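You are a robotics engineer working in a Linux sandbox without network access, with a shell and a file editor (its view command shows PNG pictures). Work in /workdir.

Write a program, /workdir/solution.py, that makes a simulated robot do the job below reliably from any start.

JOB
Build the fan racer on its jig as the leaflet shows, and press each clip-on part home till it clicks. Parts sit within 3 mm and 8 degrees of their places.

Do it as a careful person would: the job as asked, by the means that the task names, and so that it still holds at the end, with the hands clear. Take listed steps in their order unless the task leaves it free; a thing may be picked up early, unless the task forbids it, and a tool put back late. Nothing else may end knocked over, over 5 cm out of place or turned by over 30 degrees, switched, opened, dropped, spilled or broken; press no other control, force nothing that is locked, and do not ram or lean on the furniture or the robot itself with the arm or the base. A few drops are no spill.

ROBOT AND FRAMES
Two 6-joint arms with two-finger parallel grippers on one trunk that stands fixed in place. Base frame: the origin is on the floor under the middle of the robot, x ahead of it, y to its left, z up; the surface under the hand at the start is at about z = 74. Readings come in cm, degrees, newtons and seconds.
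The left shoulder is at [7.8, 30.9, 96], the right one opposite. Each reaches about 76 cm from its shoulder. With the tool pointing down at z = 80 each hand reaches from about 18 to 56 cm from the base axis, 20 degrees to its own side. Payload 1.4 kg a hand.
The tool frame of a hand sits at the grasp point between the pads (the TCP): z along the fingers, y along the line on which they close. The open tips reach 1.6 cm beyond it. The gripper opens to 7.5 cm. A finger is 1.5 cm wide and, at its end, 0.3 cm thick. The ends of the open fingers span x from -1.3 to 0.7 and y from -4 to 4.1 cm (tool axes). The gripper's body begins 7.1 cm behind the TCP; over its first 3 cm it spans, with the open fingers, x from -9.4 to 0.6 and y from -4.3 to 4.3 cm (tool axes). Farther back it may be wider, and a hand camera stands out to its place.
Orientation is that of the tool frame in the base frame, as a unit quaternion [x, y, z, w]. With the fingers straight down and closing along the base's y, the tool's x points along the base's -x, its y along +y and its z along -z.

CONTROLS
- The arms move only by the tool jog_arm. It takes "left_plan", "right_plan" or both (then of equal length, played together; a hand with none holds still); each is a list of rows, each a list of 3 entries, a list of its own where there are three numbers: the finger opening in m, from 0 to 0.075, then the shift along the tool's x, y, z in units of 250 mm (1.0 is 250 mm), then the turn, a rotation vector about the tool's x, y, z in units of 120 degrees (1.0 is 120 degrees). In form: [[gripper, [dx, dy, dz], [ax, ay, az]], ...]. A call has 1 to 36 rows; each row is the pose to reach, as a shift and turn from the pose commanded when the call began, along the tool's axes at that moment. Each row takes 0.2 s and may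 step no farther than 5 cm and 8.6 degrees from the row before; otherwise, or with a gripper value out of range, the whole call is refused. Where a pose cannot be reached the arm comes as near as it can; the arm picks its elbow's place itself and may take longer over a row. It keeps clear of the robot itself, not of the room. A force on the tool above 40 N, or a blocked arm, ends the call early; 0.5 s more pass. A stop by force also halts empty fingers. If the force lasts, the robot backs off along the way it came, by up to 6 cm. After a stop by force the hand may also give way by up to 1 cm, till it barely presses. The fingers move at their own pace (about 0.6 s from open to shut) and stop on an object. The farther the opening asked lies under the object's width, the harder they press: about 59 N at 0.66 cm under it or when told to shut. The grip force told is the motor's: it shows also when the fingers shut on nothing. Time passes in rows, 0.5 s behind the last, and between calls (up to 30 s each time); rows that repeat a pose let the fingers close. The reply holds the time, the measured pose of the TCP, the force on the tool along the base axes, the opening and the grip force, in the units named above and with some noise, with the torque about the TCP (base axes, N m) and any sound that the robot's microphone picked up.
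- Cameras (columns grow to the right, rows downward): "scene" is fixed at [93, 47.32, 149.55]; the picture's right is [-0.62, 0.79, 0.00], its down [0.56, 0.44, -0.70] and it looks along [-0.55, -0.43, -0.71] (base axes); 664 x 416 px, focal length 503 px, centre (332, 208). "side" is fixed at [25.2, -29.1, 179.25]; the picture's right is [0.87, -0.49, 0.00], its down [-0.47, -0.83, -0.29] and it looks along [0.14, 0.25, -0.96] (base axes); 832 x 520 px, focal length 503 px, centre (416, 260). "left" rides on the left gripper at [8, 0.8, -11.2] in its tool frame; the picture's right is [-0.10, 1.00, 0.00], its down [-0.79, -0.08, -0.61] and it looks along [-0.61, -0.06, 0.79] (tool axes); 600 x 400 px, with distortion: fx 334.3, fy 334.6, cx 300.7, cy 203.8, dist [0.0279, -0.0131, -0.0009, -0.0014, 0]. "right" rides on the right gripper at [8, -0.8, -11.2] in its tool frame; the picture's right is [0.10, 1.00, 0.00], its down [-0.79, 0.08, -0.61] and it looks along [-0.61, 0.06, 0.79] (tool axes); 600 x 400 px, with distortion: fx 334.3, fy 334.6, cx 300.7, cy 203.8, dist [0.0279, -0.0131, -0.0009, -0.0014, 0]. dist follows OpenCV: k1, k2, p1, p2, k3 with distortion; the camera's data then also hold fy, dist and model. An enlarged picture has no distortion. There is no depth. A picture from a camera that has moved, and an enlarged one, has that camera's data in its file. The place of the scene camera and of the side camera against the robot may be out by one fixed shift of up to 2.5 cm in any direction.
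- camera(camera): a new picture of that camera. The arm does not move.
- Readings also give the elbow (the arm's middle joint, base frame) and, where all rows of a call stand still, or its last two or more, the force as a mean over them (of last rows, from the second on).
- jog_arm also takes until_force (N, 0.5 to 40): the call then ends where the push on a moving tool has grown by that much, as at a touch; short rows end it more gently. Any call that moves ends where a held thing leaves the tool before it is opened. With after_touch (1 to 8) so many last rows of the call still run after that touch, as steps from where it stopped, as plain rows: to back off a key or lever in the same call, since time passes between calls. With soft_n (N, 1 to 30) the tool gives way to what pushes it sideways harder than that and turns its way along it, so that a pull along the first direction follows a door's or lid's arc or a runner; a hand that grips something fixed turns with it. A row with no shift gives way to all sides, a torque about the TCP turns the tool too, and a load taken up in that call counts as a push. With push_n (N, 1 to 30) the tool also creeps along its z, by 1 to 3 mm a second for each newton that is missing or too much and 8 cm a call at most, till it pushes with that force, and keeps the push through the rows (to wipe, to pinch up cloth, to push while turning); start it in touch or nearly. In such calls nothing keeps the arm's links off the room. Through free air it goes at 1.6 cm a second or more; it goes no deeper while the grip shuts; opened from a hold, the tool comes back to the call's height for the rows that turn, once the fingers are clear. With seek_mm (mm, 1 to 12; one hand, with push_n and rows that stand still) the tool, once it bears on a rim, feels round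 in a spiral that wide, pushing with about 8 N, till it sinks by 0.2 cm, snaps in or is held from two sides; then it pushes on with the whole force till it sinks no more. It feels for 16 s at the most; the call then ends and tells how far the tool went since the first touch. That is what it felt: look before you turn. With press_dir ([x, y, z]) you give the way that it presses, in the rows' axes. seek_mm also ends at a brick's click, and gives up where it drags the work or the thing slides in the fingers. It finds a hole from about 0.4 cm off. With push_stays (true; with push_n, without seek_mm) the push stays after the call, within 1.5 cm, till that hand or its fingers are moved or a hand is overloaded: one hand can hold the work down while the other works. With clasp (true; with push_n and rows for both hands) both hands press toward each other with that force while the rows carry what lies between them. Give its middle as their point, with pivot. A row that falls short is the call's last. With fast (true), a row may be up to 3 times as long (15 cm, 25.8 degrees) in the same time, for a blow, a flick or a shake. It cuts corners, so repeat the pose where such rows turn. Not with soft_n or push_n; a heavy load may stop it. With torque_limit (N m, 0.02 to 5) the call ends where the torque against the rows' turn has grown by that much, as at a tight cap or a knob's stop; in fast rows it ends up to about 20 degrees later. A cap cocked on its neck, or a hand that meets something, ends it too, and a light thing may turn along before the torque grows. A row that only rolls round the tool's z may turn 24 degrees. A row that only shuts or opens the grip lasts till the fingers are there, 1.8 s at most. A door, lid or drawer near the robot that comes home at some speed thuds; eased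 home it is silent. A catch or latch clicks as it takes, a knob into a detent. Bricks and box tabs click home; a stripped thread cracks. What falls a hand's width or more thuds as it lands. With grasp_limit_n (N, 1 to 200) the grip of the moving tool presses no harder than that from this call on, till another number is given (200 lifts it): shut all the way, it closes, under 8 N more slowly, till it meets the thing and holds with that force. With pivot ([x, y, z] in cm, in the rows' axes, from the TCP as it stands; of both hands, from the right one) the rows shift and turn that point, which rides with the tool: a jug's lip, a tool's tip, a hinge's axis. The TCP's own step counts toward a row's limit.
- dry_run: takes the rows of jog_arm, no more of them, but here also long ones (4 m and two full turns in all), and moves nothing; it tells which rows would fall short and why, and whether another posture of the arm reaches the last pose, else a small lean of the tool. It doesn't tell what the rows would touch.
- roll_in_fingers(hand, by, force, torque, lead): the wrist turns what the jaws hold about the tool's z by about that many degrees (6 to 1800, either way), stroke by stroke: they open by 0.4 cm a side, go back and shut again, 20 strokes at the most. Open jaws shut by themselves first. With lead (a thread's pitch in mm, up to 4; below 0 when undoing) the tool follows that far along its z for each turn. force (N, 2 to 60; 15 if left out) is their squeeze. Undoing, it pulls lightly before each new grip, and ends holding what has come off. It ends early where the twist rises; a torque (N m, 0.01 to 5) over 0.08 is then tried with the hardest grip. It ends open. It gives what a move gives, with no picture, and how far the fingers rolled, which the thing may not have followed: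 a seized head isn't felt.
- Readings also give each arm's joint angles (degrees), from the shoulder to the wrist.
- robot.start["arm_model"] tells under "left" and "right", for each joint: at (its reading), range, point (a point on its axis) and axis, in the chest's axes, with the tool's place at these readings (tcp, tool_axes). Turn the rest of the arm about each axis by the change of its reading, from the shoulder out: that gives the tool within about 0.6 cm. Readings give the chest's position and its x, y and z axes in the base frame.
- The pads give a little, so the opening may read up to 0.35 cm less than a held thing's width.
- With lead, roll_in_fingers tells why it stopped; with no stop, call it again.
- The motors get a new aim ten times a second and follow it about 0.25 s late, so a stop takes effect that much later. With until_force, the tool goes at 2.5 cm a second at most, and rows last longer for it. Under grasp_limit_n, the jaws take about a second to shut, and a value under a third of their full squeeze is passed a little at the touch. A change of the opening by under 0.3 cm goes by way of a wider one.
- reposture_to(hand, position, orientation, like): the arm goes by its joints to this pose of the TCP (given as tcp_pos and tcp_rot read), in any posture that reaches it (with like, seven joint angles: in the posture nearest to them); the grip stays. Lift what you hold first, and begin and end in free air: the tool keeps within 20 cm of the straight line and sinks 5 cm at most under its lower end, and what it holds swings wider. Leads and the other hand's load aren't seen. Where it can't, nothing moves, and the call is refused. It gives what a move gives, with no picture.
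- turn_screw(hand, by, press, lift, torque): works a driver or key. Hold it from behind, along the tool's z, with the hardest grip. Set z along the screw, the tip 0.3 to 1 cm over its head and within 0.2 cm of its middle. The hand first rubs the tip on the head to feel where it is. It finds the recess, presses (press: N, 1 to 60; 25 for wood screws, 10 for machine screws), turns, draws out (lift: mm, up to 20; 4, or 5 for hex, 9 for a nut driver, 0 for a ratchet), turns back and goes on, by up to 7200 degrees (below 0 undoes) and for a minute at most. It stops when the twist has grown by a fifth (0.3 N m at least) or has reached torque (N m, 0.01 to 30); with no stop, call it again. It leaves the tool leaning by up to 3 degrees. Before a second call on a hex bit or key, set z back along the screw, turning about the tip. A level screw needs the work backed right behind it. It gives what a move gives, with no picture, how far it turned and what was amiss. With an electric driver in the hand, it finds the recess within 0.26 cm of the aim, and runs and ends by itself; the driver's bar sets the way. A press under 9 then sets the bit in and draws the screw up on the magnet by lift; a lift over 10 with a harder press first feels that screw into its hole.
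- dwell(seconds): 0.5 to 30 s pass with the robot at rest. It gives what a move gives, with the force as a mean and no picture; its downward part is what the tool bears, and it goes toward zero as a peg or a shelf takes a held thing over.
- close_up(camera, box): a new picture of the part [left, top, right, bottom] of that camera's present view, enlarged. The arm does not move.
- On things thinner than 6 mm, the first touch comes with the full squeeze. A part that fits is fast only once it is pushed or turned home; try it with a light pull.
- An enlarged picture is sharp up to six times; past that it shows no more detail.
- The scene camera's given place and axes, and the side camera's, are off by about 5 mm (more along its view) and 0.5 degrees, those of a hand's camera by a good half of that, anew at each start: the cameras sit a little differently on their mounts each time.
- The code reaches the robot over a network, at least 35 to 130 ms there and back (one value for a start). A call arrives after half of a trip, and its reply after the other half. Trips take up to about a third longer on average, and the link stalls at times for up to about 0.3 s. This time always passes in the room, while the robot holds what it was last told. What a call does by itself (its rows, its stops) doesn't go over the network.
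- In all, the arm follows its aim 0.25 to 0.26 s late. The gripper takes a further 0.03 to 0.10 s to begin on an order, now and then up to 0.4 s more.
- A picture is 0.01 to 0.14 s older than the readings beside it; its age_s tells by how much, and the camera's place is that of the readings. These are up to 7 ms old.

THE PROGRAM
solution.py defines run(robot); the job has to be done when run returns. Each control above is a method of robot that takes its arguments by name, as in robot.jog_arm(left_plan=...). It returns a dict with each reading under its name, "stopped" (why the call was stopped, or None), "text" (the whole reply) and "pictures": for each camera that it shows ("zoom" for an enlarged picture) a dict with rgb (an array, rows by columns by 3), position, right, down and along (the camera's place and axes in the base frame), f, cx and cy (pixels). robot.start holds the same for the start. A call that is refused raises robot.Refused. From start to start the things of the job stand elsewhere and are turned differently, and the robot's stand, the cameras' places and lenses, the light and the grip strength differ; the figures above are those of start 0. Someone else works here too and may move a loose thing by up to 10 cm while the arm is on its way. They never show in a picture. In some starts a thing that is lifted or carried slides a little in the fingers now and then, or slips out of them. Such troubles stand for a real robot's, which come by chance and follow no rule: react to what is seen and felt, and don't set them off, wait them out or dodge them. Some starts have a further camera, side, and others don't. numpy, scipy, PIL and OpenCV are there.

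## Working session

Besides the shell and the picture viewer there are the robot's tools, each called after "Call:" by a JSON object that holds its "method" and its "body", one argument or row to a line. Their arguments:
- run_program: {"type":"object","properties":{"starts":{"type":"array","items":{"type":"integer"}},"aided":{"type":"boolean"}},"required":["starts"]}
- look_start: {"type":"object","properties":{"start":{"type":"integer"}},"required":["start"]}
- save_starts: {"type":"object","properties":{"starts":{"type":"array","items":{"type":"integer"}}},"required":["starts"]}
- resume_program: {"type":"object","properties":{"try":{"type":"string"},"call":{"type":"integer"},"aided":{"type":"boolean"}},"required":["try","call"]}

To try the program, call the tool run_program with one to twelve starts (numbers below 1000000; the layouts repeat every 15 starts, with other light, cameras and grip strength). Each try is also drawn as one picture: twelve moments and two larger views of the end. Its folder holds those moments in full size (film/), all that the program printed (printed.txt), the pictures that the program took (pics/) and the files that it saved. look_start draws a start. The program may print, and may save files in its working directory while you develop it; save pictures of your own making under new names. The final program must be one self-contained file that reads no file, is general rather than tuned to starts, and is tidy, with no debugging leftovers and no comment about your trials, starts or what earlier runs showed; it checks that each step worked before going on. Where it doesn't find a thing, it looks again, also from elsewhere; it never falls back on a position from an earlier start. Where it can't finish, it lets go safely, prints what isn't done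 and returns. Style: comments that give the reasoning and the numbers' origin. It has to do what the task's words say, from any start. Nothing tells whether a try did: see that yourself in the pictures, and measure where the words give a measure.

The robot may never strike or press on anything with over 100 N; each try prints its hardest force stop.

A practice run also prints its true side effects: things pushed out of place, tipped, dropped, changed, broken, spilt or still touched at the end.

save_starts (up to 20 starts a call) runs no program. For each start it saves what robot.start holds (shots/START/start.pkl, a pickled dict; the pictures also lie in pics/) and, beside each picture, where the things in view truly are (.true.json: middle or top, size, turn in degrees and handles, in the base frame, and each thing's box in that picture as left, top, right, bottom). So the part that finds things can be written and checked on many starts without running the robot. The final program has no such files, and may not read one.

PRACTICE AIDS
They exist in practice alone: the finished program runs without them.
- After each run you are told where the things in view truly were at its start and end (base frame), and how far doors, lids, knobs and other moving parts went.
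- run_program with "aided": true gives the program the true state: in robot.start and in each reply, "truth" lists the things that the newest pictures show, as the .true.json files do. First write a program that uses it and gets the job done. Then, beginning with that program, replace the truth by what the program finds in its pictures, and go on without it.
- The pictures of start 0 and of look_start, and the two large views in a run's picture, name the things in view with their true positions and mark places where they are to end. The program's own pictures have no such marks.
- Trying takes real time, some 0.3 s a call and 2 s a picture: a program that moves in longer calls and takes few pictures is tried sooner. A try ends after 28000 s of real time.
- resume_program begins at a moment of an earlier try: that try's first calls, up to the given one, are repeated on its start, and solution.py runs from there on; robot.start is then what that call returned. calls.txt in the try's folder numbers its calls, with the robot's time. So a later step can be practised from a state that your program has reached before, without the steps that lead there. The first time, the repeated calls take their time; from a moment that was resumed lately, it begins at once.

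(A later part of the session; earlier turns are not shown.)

View /workdir/dev/v.png

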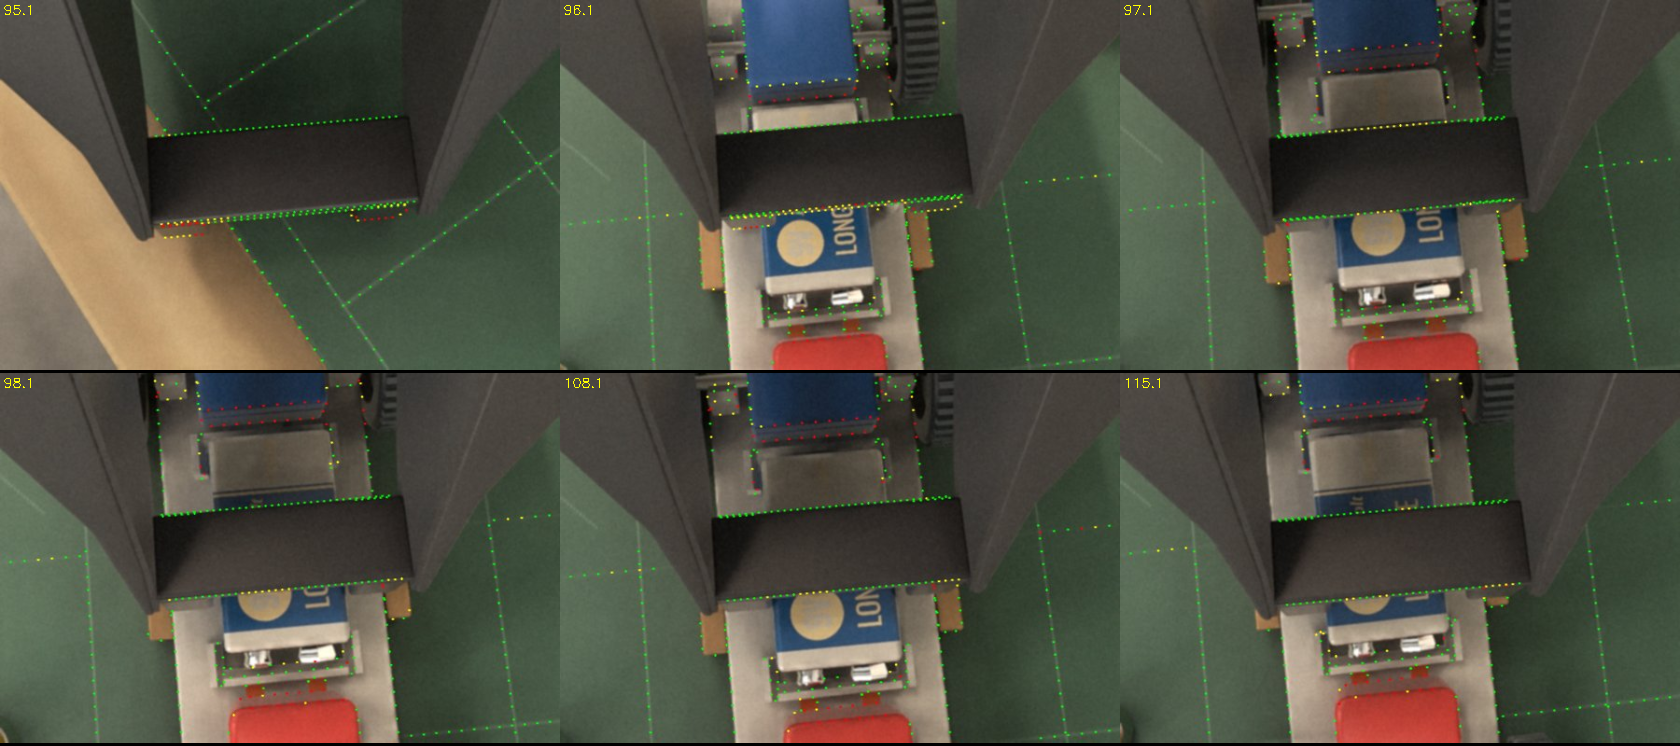

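```bash
cd /workdir && wc -l src/*.py && cat dev/mk.sh && cat src/a_geo.py src/b_parts.py
```

```text
   226 src/a_geo.py
   187 src/b_models.py
    71 src/b_parts.py
   355 src/c_fit.py
   252 src/d_arm.py
   290 src/e_plan.py
   277 src/f_find.py
   388 src/g_bench.py
   227 src/h_job.py
   199 src/i_run.py
  2472 total
#!/bin/sh
cd /workdir; cat src/*.py "$@" > solution.py; python3 -m py_compile solution.py
import time  #D
from functools import cached_property, lru_cache
from itertools import product
from types import SimpleNamespace

import cv2
import numpy as np
from scipy.spatial import ConvexHull
from scipy.spatial.transform import Rotation

# ---------------------------------------------------------------------------------------------
# Geometry. Lengths are in cm, poses are 4 x 4 matrices.
# ---------------------------------------------------------------------------------------------
EX, EY, EZ = np.eye(3)
rad, deg = np.radians, np.degrees
norm = np.linalg.norm


def unit(v):
    v = np.asarray(v, float)
    return v / np.maximum(norm(v, axis=-1, keepdims=True), 1e-12)


def rotv(v):
    """The rotation matrix of a rotation vector (radians)."""
    return cv2.Rodrigues(np.asarray(v, float))[0]


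def logr(R):
    """The rotation vector of a rotation matrix."""
    return Rotation.from_matrix(R[:3, :3]).as_rotvec()


def pose(R=None, p=(0, 0, 0)):
    T = np.eye(4)
    if R is not None:
        T[:3, :3] = R
    T[:3, 3] = p
    return T


def shift(x, y, z):
    return pose(None, (x, y, z))


def turn(axis, degrees):
    return pose(rotv(unit(axis) * rad(degrees)))


def inv(T):
    return pose(T[:3, :3].T, -T[:3, :3].T @ T[:3, 3])


def apply(T, points):
    return np.asarray(points, float) @ T[:3, :3].T + T[:3, 3]


def moved(T, v):
    """T shifted by v along the outer axes."""
    return pose(T[:3, :3], T[:3, 3] + v)


def nudged(T, twist):
    """T turned about its own origin by twist[:3] and shifted by twist[3:], in the outer axes."""
    return pose(rotv(twist[:3]) @ T[:3, :3], T[:3, 3] + twist[3:])


def gap(A, B):
    """The twist that nudges B to A."""
    return np.r_[logr(A[:3, :3] @ B[:3, :3].T), A[:3, 3] - B[:3, 3]]


def apart(A, B):
    """How far two poses differ, in cm and degrees."""
    g = gap(A, B)
    return norm(g[3:]), deg(norm(g[:3]))


def skew(v):
    return np.array([[0, -v[2], v[1]], [v[2], 0, -v[0]], [-v[1], v[0], 0]])


def aligning(a, b):
    """The least rotation that takes the direction a to the direction b."""
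    c = np.cross(a, b)
    if norm(c) < 1e-9 and np.dot(a, b) < 0:
        return rotv(unit(np.cross(a, [0.31, 0.55, 0.77])) * np.pi)
    return rotv(unit(c) * np.arctan2(norm(c), np.dot(a, b)))


def directions(count):
    """Evenly spread directions: a spiral that goes on by the golden angle."""
    z, angle = np.linspace(-1, 1, 2 * count + 1)[1::2], 2.39996 * np.arange(count)
    return np.c_[np.sqrt(1 - z * z) * np.cos(angle), np.sqrt(1 - z * z) * np.sin(angle), z]


ALL_ROUND = directions(64)


class Piece:
    """A convex solid of one paint: the hull of some points, grown by a rounding radius. A smooth one
    stands for a curved surface and shows no creases."""

    def __init__(self, points, paint, rounding=0.0, trust=1.0, smooth=False):
        points = np.asarray(points, float)
        hull = ConvexHull(points)
        same = np.abs(hull.equations[:, None] - hull.equations[None]).max(2) < 1e-5
        firsts, face = np.unique(same.argmax(1), return_inverse=True)
        self.normals = hull.equations[firsts, :3]
        self.levels = rounding - hull.equations[firsts, 3]
        edges = [(*np.delete(hull.simplices[i], k), face[i], face[j])
                 for i, others in enumerate(hull.neighbors) for k, j in enumerate(others)
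                 if i < j and face[i] != face[j]]
        edges = np.array(edges)
        self.ends = points[edges[:, :2]]
        self.sides = edges[:, 2:]
        self.corners = points[hull.vertices]
        self.middle = (self.corners.min(0) + self.corners.max(0)) / 2
        self.radius = norm(self.corners - self.middle, axis=1).max() + 1.8 * rounding
        self.paint, self.rounding, self.trust, self.smooth = paint, rounding, trust, smooth


def box(xs, ys, zs, paint, rounding=0.0, trust=1.0):
    spans = [(min(s) + rounding, max(s) - rounding) for s in (xs, ys, zs)]
    return Piece(list(product(*spans)), paint, rounding, trust)


def slab(half_x, half_y, corner, zs, paint, rounding=0.0, at=(0, 0), facets=3):
    """An upright block whose plan has round corners."""
    arc = rad(np.linspace(0, 90, facets + 1))
    plan = [(sx * (half_x - corner + (corner - rounding) * np.cos(a)) + at[0],
             sy * (half_y - corner + (corner - rounding) * np.sin(a)) + at[1])
            for a in arc for sx in (-1, 1) for sy in (-1, 1)]
    return Piece([(x, y, z) for x, y in plan for z in (zs[0] + rounding, zs[1] - rounding)], paint, rounding)


def lathe(profile, axis, at, paint, facets=20, trust=1.0, smooth=False):
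    """A convex solid of revolution from (height, radius) pairs along the axis with that number."""
    arc = np.arange(facets) * 2 * np.pi / facets
    fair = 2 / (1 + np.cos(np.pi / facets))     # so that the facets lie as far in as the corners lie out
    points = [(h, r * fair * np.cos(a), r * fair * np.sin(a)) for h, r in profile for a in arc]
    return Piece(np.roll(points, axis, axis=1) + at, paint, trust=trust, smooth=smooth)


def prism(outline, axis, span, paint, rounding=0.0, trust=1.0):
    """An outline in the two other axes (in their natural order), drawn out along the axis with that number."""
    return Piece([np.insert(np.array(p, float), axis, h) for p in outline for h in span], paint, rounding, trust)


class Shape(list):
    """The pieces that make up one thing."""

    def __init__(self, pieces):
        super().__init__(pieces)
        self.middles, self.radii = np.array([p.middle for p in self]), np.array([p.radius for p in self])
        corners = np.vstack([p.corners + p.rounding * np.sign(p.corners - p.middle) for p in self])
        self.hull = corners[ConvexHull(corners).vertices]
        self.middle = (corners.min(0) + corners.max(0)) / 2
        self.radius = norm(corners - self.middle, axis=1).max()

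    @cached_property
    def skin(self):
        """Its surface in some 200 patches: their middles, their paints, and the area that each shows to each of ALL_ROUND."""
        line = np.linspace(-self.radius, self.radius, 36)
        grid = np.array(list(product(line, line, [0])))
        hits = []
        for k, direction in enumerate(ALL_ROUND):
            rays = unit(grid @ (aligning(EZ, direction) @ rotv(k * EZ)).T - 100 * direction)
            reach, who, paint, normal = cast(self.middle + 100 * direction, rays, [(self, np.eye(4))])
            hits.append(np.c_[self.middle + 100 * direction + rays * reach[:, None], normal, paint, np.full(len(rays), k)][who == 0])
        hits = np.vstack(hits)
        for size in 0.3 * 1.15 ** np.arange(16):
            keys = np.c_[np.floor(hits[:, :3] / size), np.abs(hits[:, 3:6]).argmax(1), hits[:, 6]] @ 100.0 ** np.arange(5)
            _, first, patch, counts = np.unique(keys, return_index=True, return_inverse=True, return_counts=True)
            if len(first) < 220:
                break
        middles = np.array([np.bincount(patch, c) for c in hits.T[:3]]).T / counts[:, None]
        areas = np.zeros((len(ALL_ROUND), len(first)), np.float32)
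        np.add.at(areas, (hits[:, 7].astype(int), patch), (line[1] - line[0]) ** 2)
        return middles.astype(np.float32), hits[first, 6].astype(int), areas


def toward(rays, middles, radii):
    """Which rays from the origin pass through which spheres."""
    clear = (middles ** 2).sum(-1) - radii ** 2
    return (rays @ middles.T > np.sqrt(np.maximum(clear, 0))) | (clear < 0)


def cast(origin, rays, solids):
    """What each ray meets first among solids, a list of (shape, pose): its range, the solid's
    number (-1 for none), the piece's paint and the normal there."""
    n = len(rays)
    reach, who = np.full(n, 1e4), np.full(n, -1)
    paint, normal = np.full(n, -1), np.zeros((n, 3))
    for number, (shape, T) in enumerate(solids):
        some = np.flatnonzero(toward(rays, apply(T, shape.middle) - origin, shape.radius))
        if not len(some):
            continue
        o, d = (origin - T[:3, 3]) @ T[:3, :3], rays[some] @ T[:3, :3]
        near = toward(d, shape.middles - o, shape.radii)
        for k in np.flatnonzero(near.any(0)):
            piece, which = shape[k], some[near[:, k]]
            slope = piece.normals @ d[near[:, k]].T
            t = (piece.levels - piece.normals @ o)[:, None] / np.where(np.abs(slope) < 1e-9, 1e-9, slope)
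            entry = np.where(slope < 0, t, -1e9)
            first = entry.max(0)
            hit = (first < np.where(slope < 0, 1e9, t).min(0)) & (first > 0) & (first < reach[which])
            which = which[hit]
            reach[which], who[which], paint[which] = first[hit], number, piece.paint
            normal[which] = piece.normals[entry[:, hit].argmax(0)] @ T[:3, :3].T
    return reach, who, paint, normal


def skyline(pieces, T, xs, ys):
    """The height of the top of some pieces at the pose T over a grid; -inf beside them."""
    top = np.full((len(xs), len(ys)), -np.inf, np.float32)
    for piece in pieces:
        corners, normals = apply(T, piece.corners), piece.normals @ T[:3, :3].T
        rows, columns = (slice(*np.searchsorted(line, (c.min() - piece.rounding, c.max() + piece.rounding)))
                         for line, c in zip((xs, ys), corners.T))
        room = piece.levels + normals @ T[:3, 3] - xs[rows, None, None] * normals[:, 0] - ys[columns, None] * normals[:, 1]
        upward = normals[:, 2] > -1e-6
        heights = room / np.where(upward, np.maximum(normals[:, 2], 1e-6), normals[:, 2])
        high, low = heights[..., upward].min(-1), heights[..., ~upward].max(-1)
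        top[rows, columns] = np.maximum(top[rows, columns], np.where(low <= high, high, -np.inf))
    return top


def across(axis, low, high=None, slack=0.035):
    """A pair of faces to pinch: a frame whose z is the axis across them, and their heights in it."""
    return pose(aligning(unit(axis), EZ)), low, -low if high is None else high, slack


def turns(axis, count):
    return np.array([turn(axis, 360 * k / count) for k in range(count)])


class Kind:
    """What is to be known about one kind of part.

    pinches: its pairs of faces; alike: the turns that leave it looking the same; lead: how far over its
    seat it first meets the car; axis: the one that it is round about; spins: the turns that its seat leaves
    free; drop: how far over its seat it may be let go; snug: the force along its x that slides it off the
    rim of its bay and against the other wall."""

    def __init__(self, paint, pinches, alike=turns(EZ, 2), lead=0.8, clips=True, axis=None, spins=None, drop=0.0, snug=0):
        self.paint, self.pinches, self.alike, self.lead, self.clips, self.axis = paint, pinches, alike, lead, clips, axis
        self.spins, self.drop, self.snug = alike if spins is None else spins, drop, snug

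    def righted(self, T):
        """A round part's pose, rolled till its z is uppermost."""
        if self.axis is None or self.axis[2]:
            return T
        up = T[2, :3] - self.axis * (T[2, :3] @ self.axis)
        return T @ turn(self.axis, deg(np.arctan2(np.cross(EZ, up) @ self.axis, up[2])))

    def rolled_as(self, T, other):
        """A round part's pose, rolled as it is in another one; the pictures don't tell."""
        return T if self.axis is None else pose(aligning(other[:3, :3] @ self.axis, T[:3, :3] @ self.axis) @ other[:3, :3], T[:3, 3])

    def off(self, A, B):
        """How far the pose A is from the nearest look-alike of B, in cm and degrees."""
        between = (inv(A) @ B @ self.alike)[:, :3, :3]
        cosine = (np.trace(between, axis1=1, axis2=2) - 1) / 2 if self.axis is None else between @ self.axis @ self.axis
        return norm(A[:3, 3] - B[:3, 3]), deg(np.arccos(np.clip(cosine.max(), -1, 1)))

    def same(self, A, B):
        cm, degrees = self.off(A, B)
        return cm < 0.6 and degrees < 25


AS_IT_IS = turns(EZ, 1)
ROLLED = np.array([yaw @ turn(EY, roll) for yaw in turns(EZ, 2) for roll in (0, -20, 20, -40, 40)])
KINDS = dict(
    wheels=Kind(BLACK, [across(EX, -WHEEL)], ROLLED, 0.75, clips=False, axis=EY),
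    keeper=Kind(BLUE, [across(EX, -1.395), across(EY, -1.4), across(EZ, 0, 1.49)]),
    battery=Kind(PRINT, [across(EX, -2.43, 2.44), across(EY, -1.32), across(EZ, 0, 1.68)], AS_IT_IS, 0.7, clips=False, snug=-8),
    jumper=Kind(RED, [across(EX, -0.7), across(EY, -1.3), across(EZ, 0, 1.97)]),
    strap=Kind(BLACK, [across(EX, -0.8), across(EY, -2.41)]),
    bumper=Kind(ORANGE, [across(EX, -1.2), across(EY, -2.89), across(EZ, 0, 1.25)]),
    lamp=Kind(YELLOW, [across(EX, -0.75, slack=0.05)], turns(EZ, 20), 0.75, axis=EZ),
    pylon=Kind(ORANGE, [across(EX, -2.26), across(EY, -2.1), across(EX, -1.8), across(EY, -1.29)], AS_IT_IS),
    motor=Kind(STEEL, [across(EY, -MOTOR_RADIUS), across(EX, -2.48, 1.885)], AS_IT_IS, 1.0, clips=False, axis=EX, drop=0.3, snug=3),
    clamp=Kind(BLUE, [across(EX, -0.9), across(EY, -2.1)]),
    propeller=Kind(PINK, [], turns(EZ, 3), 1.0, spins=turns(EZ, 36)),
    fin=Kind(ORANGE, [across(EX, -1.06), across(EY, -0.1), across(EY, -0.8), across(EX, -0.9, 2.38)], AS_IT_IS),
    guard=Kind(BLACK, [across(EX, -0.59)], AS_IT_IS))

# The leaflet's steps in their order: each part with its seat on the chassis. The far lamp goes on before
# the near one, over which the fingers pass, and the fin before the guard, which would be in their way.
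STEPS = [("wheels", shift(AXLES[0], 0, 0.6)), ("wheels", shift(AXLES[1], 0, 0.6)),
         ("keeper", shift(AXLES[0], 0, 0)), ("keeper", shift(AXLES[1], 0, 0)),
         ("battery", shift(-4.52, 0, 0)), ("jumper", shift(-0.7, 0, 0)), ("strap", shift(-4.5, 0, 0)),
         ("bumper", shift(-12.4, 0, 0)), ("lamp", shift(-12.4, 1.9, 1.25)), ("lamp", shift(-12.4, -1.9, 1.25)),
         ("pylon", shift(5.6, 0, 0)), ("motor", shift(5.6, 0, 3.0 + MOTOR_RADIUS)), ("clamp", shift(5.6, 0, 3.23)),
         ("propeller", shift(7.95, 0, 3.0 + MOTOR_RADIUS) @ turn(EY, 90)),
         ("fin", shift(11.85, 0, 0)), ("guard", shift(10, 0, 0))]
```

```bash
cd /workdir && cat src/h_job.py
```

```text
# ---------------------------------------------------------------------------------------------
# The hands' work on one part: taking it, carrying it, and setting it down or in.
# ---------------------------------------------------------------------------------------------
GIVE = 0.027        # cm that the readings run ahead of the tool for each newton that it bears


def pressing(seat):
    """The way to press on a seat. The chassis lies loose in its jig, so a level push leans downward too."""
    return -seat[:3, 2] - 0.3 * (1 - seat[2, 2]) * EZ


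class Hands(Bench):
    @property
    def clips_due(self):
        return sum(part.step is not None and KINDS[part.kind].clips for part in self.parts)

    def lying(self, part, cm, degrees):
        """The belief that a part lies about where it was seen; if that is flat, it has the height of what is under it."""
        T = part.node.T
        lowest = apply(T, part.shape.hull)[:, 2].min()
        level = min((MAT_Z, TABLE_Z), key=lambda z: abs(z - lowest))
        side = np.abs(T[2, :3]).argmax()
        if abs(T[2, side]) < 0.9985 or abs(lowest - level) > 0.25:
            return Node(T, spread=spread_of(degrees, cm))
        T = pose(aligning(T[:3, side] * np.sign(T[2, side]), EZ) @ T[:3, :3], T[:3, 3])
        T[2, 3] += level - apply(T, part.shape.hull)[:, 2].min()
        return Node(T, spread=spread_of((0.4, 0.4, degrees), (cm, cm, 0.025)))

    def opening_round(self, part, tool, width, least):
        """An opening that puts the fingers about half way between a part and whatever is beside it."""
        spares = np.arange(0.1, 2.05, 0.1)
        clear = self.space(part).clearance(gripper_points(np.array([tool] * len(spares)), width + 2 * spares, 0)[0], 1)
        room = spares[np.logical_and.accumulate(clear > min(clear[0], 0) - 0.05)].max()
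        return min(width + 2 * max(0.55 * room + 0.05, least), WIDEST)

    def take(self, part, route):
        """Grips a part as the route has it, measuring it twice on the way there and once more in the fingers."""
        cost, arm, self.grasp = route.start
        tool, width, kind = route.grasps.tool[self.grasp], route.grasps.width[self.grasp], route.kind
        _, alike, room = (a.item() for a in route.takes(arm, part.node.T[None], tool[None], width))
        planned, tool = part.node.T, kind.alike[alike] @ tool
        stance = lambda back: kind.rolled_as(part.node.T, planned) @ tool @ shift(*back * BACK)
        arm.opening = self.opening_round(part, stance(0), width, route.TAKING_SPARE)
        self.log(f" take {arm.side} cost {cost:.1f} w {width:.2f}/{arm.opening:.1f} room {room} weak {route.grasps.weakness[self.grasp]:.1f} tilt {deg(np.arccos(-(planned @ tool)[2, 2])):.0f}", end="")  #D
        self.travel(arm, stance(6.5))
        part.sure = False
        for back, cm, degrees in ((2.5, 0.25, 4), (0, 0.12, 2)):
            support = self.measure(part, self.lying(part, cm, degrees))
            cm, degrees = kind.off(part.node.T, planned)
            self.log(f" [{support:.2f} {cm:.2f} {degrees:.0f}]", end="")  #D
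            if support < 0.17 or cm > 0.7 or degrees > 12:
                raise Trouble(f"the {part.kind} doesn't lie as it did")
            self.check(arm.move(stance(back), 2.5 if back else 1.0))
        off = arm.settle(stance(0), stance(0)[:3, :3] @ BACK, 0.12)
        self.check(arm.grip(width - 0.8))       # this far under its width gives the full squeeze
        self.log(f" off {off:.2f} width {arm.width}", end="")  #D
        if abs(arm.width - width + 0.12) > 0.4:
            raise Trouble(f"the fingers didn't shut on the {part.kind} as they should")
        arm.flex.unsettle(0.1)
        support = self.measure(part, Node(part.node.T, spread=spread_of(2.5, (0.12, 0.12, 0.05))))
        # From here on the part's frame is that of the look-alike which was gripped.
        part.node = Node(kind.rolled_as(part.node.T, planned) @ kind.alike[alike])
        self.held, self.width = part, arm.width
        self.hold = self.first_hold = inv(arm.tool @ arm.eye) @ part.node.T
        self.log(f" sup {support:.2f} in hand", self.show(gap(route.grasps.tool[self.grasp], inv(arm.eye @ self.hold))), self.shots)  #D

    def stance(self, goal):
        """The tool's pose that puts the held part at a goal."""
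        return goal @ inv(self.arm.eye @ self.hold)

    def felt(self, goal):
        """Where the arm's readings put the held part, in the frame of a goal."""
        return (inv(goal) @ self.arm.tool @ self.arm.eye @ self.hold)[:3, 3]

    def look_held(self):
        """Finds the hand's place and the part's in the hand. Returns whether the part has slid in the fingers.

        One camera tells distance poorly, so along its line of sight the part is believed to be as it was gripped,
        when the ground told its height. If it slides, it does so downward, and turns about the line between the pads."""
        arm, part, view = self.arm, self.held, self.hand_view()
        views, start, fits = [view, self.closer(view, part.centre, part.shape.radius + 1.0)], view.eye.T, []
        sight, down, across = unit(self.first_hold[:3, 3]), start[2, :3], arm.eye[1, :3]
        steady = spread_of(1.0, (0.07, 0.07, 0.03), aligning(EZ, sight))
        sliding = spread_of(2.0, 0.12) + spread_of(0, (0, 0, 0.5), aligning(EZ, down)) + spread_of((0, 0, 12), 0, aligning(EZ, across))
        part.weight = 1.0
        for spread, reaches in ((steady, (0.3, 0.15, 0.08, 0.06)), (sliding, (1.0, 0.6, 0.3, 0.15, 0.08, 0.06))):
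            view.eye.T, part.node = start, Node(start @ self.hold, 100, 100)
            fit = Fit(views, self.things, reaches, Tie(view.eye, part.node, self.first_hold, spread))
            hold = KINDS[part.kind].rolled_as(inv(view.eye.T) @ part.node.T, self.first_hold)
            fits.append((fit.support(part)[0], hold, view.eye.T, view.eye.spread, fit))
            cm, degrees = apart(hold, self.first_hold)
            if fits[0][0] > 0.4 and cm < 0.13 and degrees < 2.5:
                break
        slid = (cm > 0.2 or degrees > 3) and fits[-1][0] > fits[0][0] + 0.03
        support, self.hold, view.eye.T, view.eye.spread, fit = fits[-1 if slid else 0]
        part.node, part.weight = Node(view.eye.T @ self.hold), 0
        self.watch(fit, views)  #D
        arm.flex.learn(view.slopes, view.eye)
        self.log(f" h{support:.2f}", end="")  #D
        if slid:
            self.log(f" SLID {fits[0][0]:.2f}", self.show(gap(inv(arm.eye @ self.hold), inv(arm.eye @ self.first_hold))), self.shots)  #D
            self.first_hold = self.hold
        if support < 0.12:
            raise Trouble(f"the {part.kind} isn't in the fingers as it was")
        return slid

    def let_go(self):
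        """Opens the fingers as far as there is room, and draws them back."""
        arm, part, tool = self.arm, self.held, self.arm.tool
        opening = self.opening_round(part, tool, arm.width + 0.12, Route.PUTTING_SPARE)
        part.node, part.sure, self.held = Node(tool @ arm.eye @ self.hold), False, None
        arm.grip(opening)
        self.log(f" open +{(opening - self.width) / 2:.2f} jump %.2f,%.2f,%.2f" % tuple((inv(tool) @ arm.tool)[:3, 3]), end="")  #D
        self.check(arm.move(tool @ shift(*4.5 * BACK), 1.0))

    def set_down(self, goal):
        part = self.held
        self.check(self.arm.move(self.stance(moved(goal, -0.1 * EZ)), 1.0))
        self.let_go()
        part.node = Node(goal)
        support = self.measure(part, self.lying(part, 0.2, 4))
        cm, degrees = KINDS[part.kind].off(part.node.T, goal)
        self.log(f" set down at {apply(inv(self.mat), goal[:3, 3]).round()} tilt {deg(np.arccos(min(goal[2, 2], 1))):.0f} sup {support:.2f}", self.show(gap(part.node.T, goal)), self.shots)  #D
        part.sure = support > 0.33 and cm < 0.4 and degrees < 6 and goal[2, 2] > 0.999

    def line_up(self, goal):
        """Brings the held part to a pose (a function, since what it is to meet is measured anew at each look),
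        till it is seen within a millimetre of it."""
        arm = self.arm
        self.check(arm.move(self.stance(goal() @ shift(0, 0, 0.3))))
        self.look_held()
        for _ in range(4):
            self.check(arm.move(self.stance(goal())))
            arm.settle(self.stance(goal()), goal()[:3, 2], 0.06, (arm.eye @ self.hold)[:3, 3])
            self.look_held()
            self.log(" (%.2f,%.2f)" % tuple(self.felt(goal())[:2]), end="")  #D
            if norm(self.felt(goal())[:2]) < 0.09:
                return

    def press(self, goal, snaps):
        """Bears on the held part ever harder, till it clicks or is home; or till it shows that it stands on
        something, or slides away. One that has snapped in is never pulled at, even if some clip has popped."""
        arm, kind, force = self.arm, KINDS[self.held.kind], 0
        for harder in (3, 6, 10, 15, 20, None):
            height = self.felt(goal)[2] + GIVE * force
            self.log(f" F{force}:%.2f,%.2f,{height:.2f}" % tuple(self.felt(goal)[:2]), end="")  #D
            home = self.robot.clicks > self.clips_due if kind.clips else height < 0.2 + kind.drop
            stuck = force >= 6 and height > (kind.lead - 0.3 if kind.clips else 0)
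            if home or stuck or height < -0.4 or harder is None or arm.reply["stopped"]:
                break
            force = harder
            arm.push(force * pressing(goal), apply(goal, (0, 0, 0.4)))
        if home and kind.snug:
            force = 4
            arm.push(force * pressing(goal) + kind.snug * goal[:3, 0], apply(goal, (0, 0, 0.4)))
            self.log(" snug %.2f,%.2f,%.2f" % tuple(self.felt(goal)), end="")  #D
        if force or arm.reply["stopped"]:
            arm.push(np.zeros(3), goal[:3, 3])
            arm.flex.unsettle(0.1)
        return home or kind.clips and self.robot.snaps > snaps and height < kind.lead - 0.25

    def insert(self, goal):
        """Feels the held part into its seat. A peg finds its hole from about 1.5 mm off; after each miss the
        next try aims at the place that is then the likeliest."""
        arm, lead = self.arm, KINDS[self.held.kind].lead
        spots = np.mgrid[-10:11, -10:11].reshape(2, -1).T * 0.05
        catch = lambda aim, blur: 1 / (1 + np.exp((norm(spots - aim, axis=-1) - 0.15) / blur))
        odds, aim = (1 + (norm(spots, axis=1) / 0.28) ** 2) ** -3.0, np.zeros(2)
        for _ in range(7):
            self.log(f"  in {aim}", end="")  #D
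            snaps = self.robot.snaps
            self.line_up(lambda: goal() @ shift(*aim, lead + 0.25))
            arm.move(self.stance(goal() @ shift(*aim, -0.1)), 0.5)
            tried = self.felt(goal())[:2]
            home = self.press(goal(), snaps)
            self.log(" HOME" if home else " miss", self.shots)  #D
            if home:
                return True
            odds *= (1 - 0.7 * catch(aim, 0.03)) * (1 - 0.6 * catch(tried, 0.03))
            aim = spots[(catch(spots[:, None], 0.05) @ odds).argmax()]
            self.check(arm.move(self.stance(goal() @ shift(*self.felt(goal())[:2], lead + 0.6)), 0.7))
        return False

    def prod(self, part):
        """Presses a part that sits in its seat home with the shut fingertips: on its top, or on what lies over it."""
        seat, space = part.node.T, self.space()
        back, start = seat[:3, 2], apply(seat, (0.6 * (part.kind == "fin"), 0, 10))     # the fin's blade leans back
        point = start - back * cast(start, -back[None], [(t.shape, t.node.T) for t in self.things])[0][0]
        tools = SIGHT_LINES.copy()
        corners = np.array([(x, y, TIP) for x in (-0.58, 0.6) for y in (-0.3, 0.3)]) @ tools[:, :3, :3].swapaxes(1, 2)
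        foremost = np.exp(-corners @ back / 0.06)[..., None]
        tools[:, :3, 3] = point + 0.4 * back - (foremost * corners).sum(1) / foremost.sum(1)
        costs = {arm: stance_costs(arm, space, tools, np.zeros(len(tools)), 0, 3 * back)[0] for arm in self.arms}
        arm = min(costs, key=lambda a: costs[a].min() + (a is not self.arm))
        self.log(f" prod {part.kind} {arm.side} {costs[arm].min():.1f}", end="")  #D
        if not np.isfinite(costs[arm].min()):
            return
        tool, arm.opening = tools[costs[arm].argmin()], 0.0
        self.travel(arm, moved(tool, 3 * back), space)
        for stand_off in (0.4, 0):
            self.look()
            self.check(arm.move(moved(tool, stand_off * back)))
        arm.settle(tool, back, 0.1)
        arm.move(moved(tool, -0.5 * back), 0.5)
        for force in (4, 8, 13):
            self.log(" %.2f,%.2f,%.2f" % tuple((arm.tool[:3, 3] - tool[:3, 3]) @ seat[:3, :3]), end="")  #D
            if self.robot.clicks >= self.clips_due or arm.reply["stopped"] or apart(arm.tool, tool)[0] > 1.1:       # else it has slid off
                break
            arm.push(force * pressing(seat), point)
        arm.push(np.zeros(3), point)
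        self.check(arm.move(moved(arm.tool, 3 * back), 1.0))
        self.log("", self.shots)  #D

    def recover(self):
        """Gets the hand clear after a step has gone wrong. A part that has left the fingers lies about under them."""
        arm, part = self.arm, self.held
        if part and arm.width < self.width - min(0.3, self.width / 2):
            self.held, part.sure = None, False
            part.node = Node(arm.tool @ arm.eye @ self.hold)
            part.node = Node(moved(part.node.T, (MAT_Z + 1 - part.centre[2]) * EZ))
        if self.held:
            arm.move(moved(arm.tool, 2 * EZ))
        else:
            if arm.width > arm.opening + 0.2:       # the fingers press on something
                arm.grip(arm.width + 1.2)
            arm.move(arm.tool @ shift(*4 * BACK * (arm.tool[2, 3] < MAT_Z + 10)), 1.0)
```

```bash
cd /workdir && cat src/i_run.py
```

```text
# ---------------------------------------------------------------------------------------------
# The job
# ---------------------------------------------------------------------------------------------
class Job(Hands):
    def begin(self):
        """A fixed camera tells roughly where the mat is; all else is seen from the hands."""
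        pictures = self.robot.start["pictures"]
        fixed = [camera for camera in ("scene", "side") if camera in pictures]
        self.lay_out(max((find_mat(pictures[camera]) for camera in fixed), key=lambda pair: pair[0])[1])
        space = self.space(unknown=apply(self.mat, [(-20, -48, 0), (22, 48, 0)]))
        for arm in self.arms[::-1]:
            self.calibrate(arm, space)
        self.survey(self.mat[:3, 3], 100)
        self.lost.clear()

    def placed(self, step):
        return next((part for part in self.parts if part.step == step), None)

    def seat(self, step):
        """The propeller goes on the shaft, wherever the motor has come to lie in its tray; all else has its place on the chassis."""
        kind, seat = STEPS[step]
        if kind != "propeller":
            return self.car @ seat
        motor = next(part for part in self.parts if part.kind == "motor")
        return motor.node.T @ inv(STEPS[motor.step][1]) @ seat

    def loose(self, kind):
        """The loose parts of a kind. One that was lost is looked for near its last place, and then all over the table."""
        while self.lost:
            point = self.lost.pop()
            if self.missing():
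                self.survey(point, 13)
        if not any(part.kind == kind and part.step is None for part in self.parts):
            self.parts = [part for part in self.parts if part.sure or part.step is not None]     # one may have been taken for another
            self.survey(self.mat[:3, 3], 100)
        found = [part for part in self.parts if part.kind == kind and part.step is None]
        if not found:
            self.shunned.clear()
            raise Trouble(f"no {kind} is to be found")
        return found

    def route(self, part, seat, *without, keep_from=()):
        return Route(self.arms, self.space(part, *without), self.mat, part, seat, keep_from)

    def in_the_way(self, part, seat, cost):
        """A loose part that had better be put aside before this one is taken, if there is one."""
        ends = np.array([part.centre, seat[:3, 3]])
        distance = lambda other: norm(ends - other.centre, axis=1).min() - other.shape.radius
        near = sorted((other for other in self.parts if other is not part and other.step is None and distance(other) < 9), key=distance)
        if cost < 16 or not near or not self.route(part, seat, *near).start[0] < cost - 8:
            return None
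        return min(near[:4], key=lambda other: min(self.route(part, seat, other).start[0], 1000) + distance(other) / 10)

    def carry(self, route, step=None):
        """Brings the held part to the seat of a step, or else to a place on the mat; tells whether it is home."""
        arm, part = self.arm, self.held
        for _ in range(5):
            plan = route.goal(arm, self.stance(np.eye(4)), self.grasp, step is not None)
            goal, at_seat = plan or (self.taken_from, False)
            self.travel(arm, self.stance(goal @ shift(0, 0, 4) if at_seat else moved(goal, 3 * EZ)))
            if self.look_held():
                continue
            if not at_seat:
                self.set_down(goal)
                return False
            spin = inv(route.seat) @ goal
            if self.insert(lambda: self.seat(step) @ spin):
                self.let_go()
                part.node, part.clipped = Node(self.seat(step) @ spin), route.kind.clips
                return True
            self.check(arm.move(self.stance(goal @ shift(0, 0, 4))))
            step = None
        raise Trouble(f"the {part.kind} keeps sliding in the fingers")

    def fetch(self, part, route, step=None):
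        self.take(part, route)
        self.taken_from, self.last_route = part.node.T, route
        self.check(self.arm.move(moved(self.arm.tool, 4 * EZ)))
        return self.carry(route, step)

    def gauge(self, part, seat):
        """Measures a part that lies in its bay from three sides, as one view doesn't tell a tilt of two degrees."""
        views, part.node = [], Node(seat)
        for _ in range(3):
            view = self.look_at(part.centre, part.shape.radius, views)
            views.append(self.closer(view, part.centre, part.shape.radius + 0.8))
            views[-1].eye = Node(view.eye.T, 0.05, 0.1)
        part.node, part.weight = Node(seat, spread=spread_of((1, 3, 3), (0.2, 0.12, 0.15), seat[:3, :3])), 1.0
        fit = Fit(views, self.things, (0.5, 0.25, 0.12, 0.06))
        self.watch(fit, views)  #D
        self.log(f" gauge {fit.support(part)[0]:.2f}", self.show(gap(inv(seat) @ part.node.T, np.eye(4))), self.shots)  #D
        part.node, part.weight = Node(part.node.T), 0
        return fit.support(part)[0]

    def accept(self, part, step):
        """Takes a part as done if it is seen in its seat. Pegs and cradles leave it no way to be a little off;
        in a bay, one end may rest on the rim. One that has clicked serves as a landmark from then on."""
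        kind, seat = KINDS[part.kind], self.seat(step)
        seat = min(seat @ kind.spins, key=lambda T: apart(T, part.node.T)[1])
        cm, degrees = kind.off(part.node.T, seat)
        self.log(f" accept {cm:.2f} {degrees:.1f}", self.show(gap(inv(seat) @ part.node.T, np.eye(4))), self.shots)  #D
        fine = cm < 0.55 and degrees < 10 or part.clipped and self.robot.clicks > self.clips_due
        if fine and kind.snug:
            seen = self.gauge(part, seat) > 0.2
            heights = apply(inv(seat) @ part.node.T, (2 * EX, -2 * EX))[:, 2]
            fine = seen and heights.max() < 0.16 and np.ptp(heights) < 0.13
        if fine:
            part.step = step
            part.node, part.weight = Node(seat if kind.clips else part.node.T), 0.5 * kind.clips
        return fine

    def mend(self, point):
        """Sees to it that as many clips hold as there are parts with one. The ear doesn't tell which one
        has popped, so those nearest to where the hand has worked are pressed first."""
        clipping = [part for part in self.parts if part.step is not None and KINDS[part.kind].clips]
        clipping.sort(key=lambda part: norm(part.node.T[:3, 3] - point))
        for part in clipping[:3] * 2 + clipping[3:]:
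            if self.robot.clicks < self.clips_due:
                self.prod(part)
        for part in clipping:       # one may have come off its pegs
            if self.robot.clicks < self.clips_due:
                step, part.step, part.weight, part.clipped = part.step, None, 0, False
                self.inspect(part)
                self.accept(part, step)

    def attempt(self, step):
        """One go at a step: it may get the part to its seat, or only nearer to that."""
        kind = STEPS[step][0]
        if kind == "propeller":     # the clamp may have shifted the motor; the looks with the propeller in hand refine this
            motor = next(part for part in self.parts if part.kind == "motor")
            if not motor.node.free:
                self.gauge(motor, self.seat(motor.step))
                motor.node, motor.weight = Node(motor.node.T, spread=spread_of(0.5, 0.04)), 1.0
        candidates, seat = self.loose(kind), self.seat(step)
        part = candidates[0]
        if len(candidates) > 1:
            part = min(candidates, key=lambda p: min(self.route(p, seat).start[0], 1000) * (norm(p.centre - seat[:3, 3]) > 2.5))
        if not part.sure:
            self.inspect(part)
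            if self.lost or norm(part.node.T[:3, 3] - seat[:3, 3]) < 0.55 and self.accept(part, step):
                return
        part.clipped = False
        route = self.route(part, seat)
        blocker = self.in_the_way(part, seat, route.start[0])
        if blocker:
            self.log(" aside", blocker.kind)  #D
            if not blocker.sure:
                self.inspect(blocker)
            its_seat = self.car @ next(T for other, T in STEPS if other == blocker.kind)
            part, route, step = blocker, self.route(blocker, its_seat, keep_from=[part.centre, seat[:3, 3]]), None
        if not np.isfinite(route.start[0]):
            part.sure = False
            raise Trouble(f"the {part.kind} can't be gripped where it lies")
        if self.fetch(part, route, step):
            support = self.measure(part, Node(part.node.T, 0.15, 2))
            self.log(f" end {support:.2f}", end="")  #D
            if support > 0.2 or self.robot.clicks > self.clips_due:
                self.accept(part, step)

    def work(self):
        """Goes at the first step that isn't done, again and again; ten goes at one step are the most."""
        goes, step = [0] * len(STEPS), 0
        while goes[step] < 10:
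            try:
                if self.held:
                    self.carry(self.last_route)
                self.mend(self.seat(step)[:3, 3])
                left = [k for k in range(len(STEPS)) if not self.placed(k)]
                if not left and self.robot.clicks >= self.clips_due:
                    return
                step = min(left, default=step)
                if not goes[step]: self.log(f"STEP {step} {STEPS[step][0]} t={self.arm.reply['time']:.0f} cpu={time.process_time():.0f}")  #D
                if left:
                    self.attempt(step)
            except (Trouble, self.robot.refused) as trouble:
                self.log(" TROUBLE", trouble, self.shots)  #D
                self.recover()
            goes[step] += 1

    def leave(self):
        if self.held:
            self.carry(self.last_route)
        for arm in self.arms:
            self.park(arm, self.space())


def run(robot):
    job = Job(robot)
    try:
        job.begin()
        job.work()
        job.leave()
    except (Trouble, robot.Refused) as trouble:
        print("Gave up:", trouble)
    left = [kind for step, (kind, _) in enumerate(STEPS) if not job.placed(step)]
    if job.robot.clicks < job.clips_due:
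        print("A clip has popped and couldn't be pressed home again.")
    print("Not fitted: " + ", ".join(left) if left else "The fan racer is built.")
```

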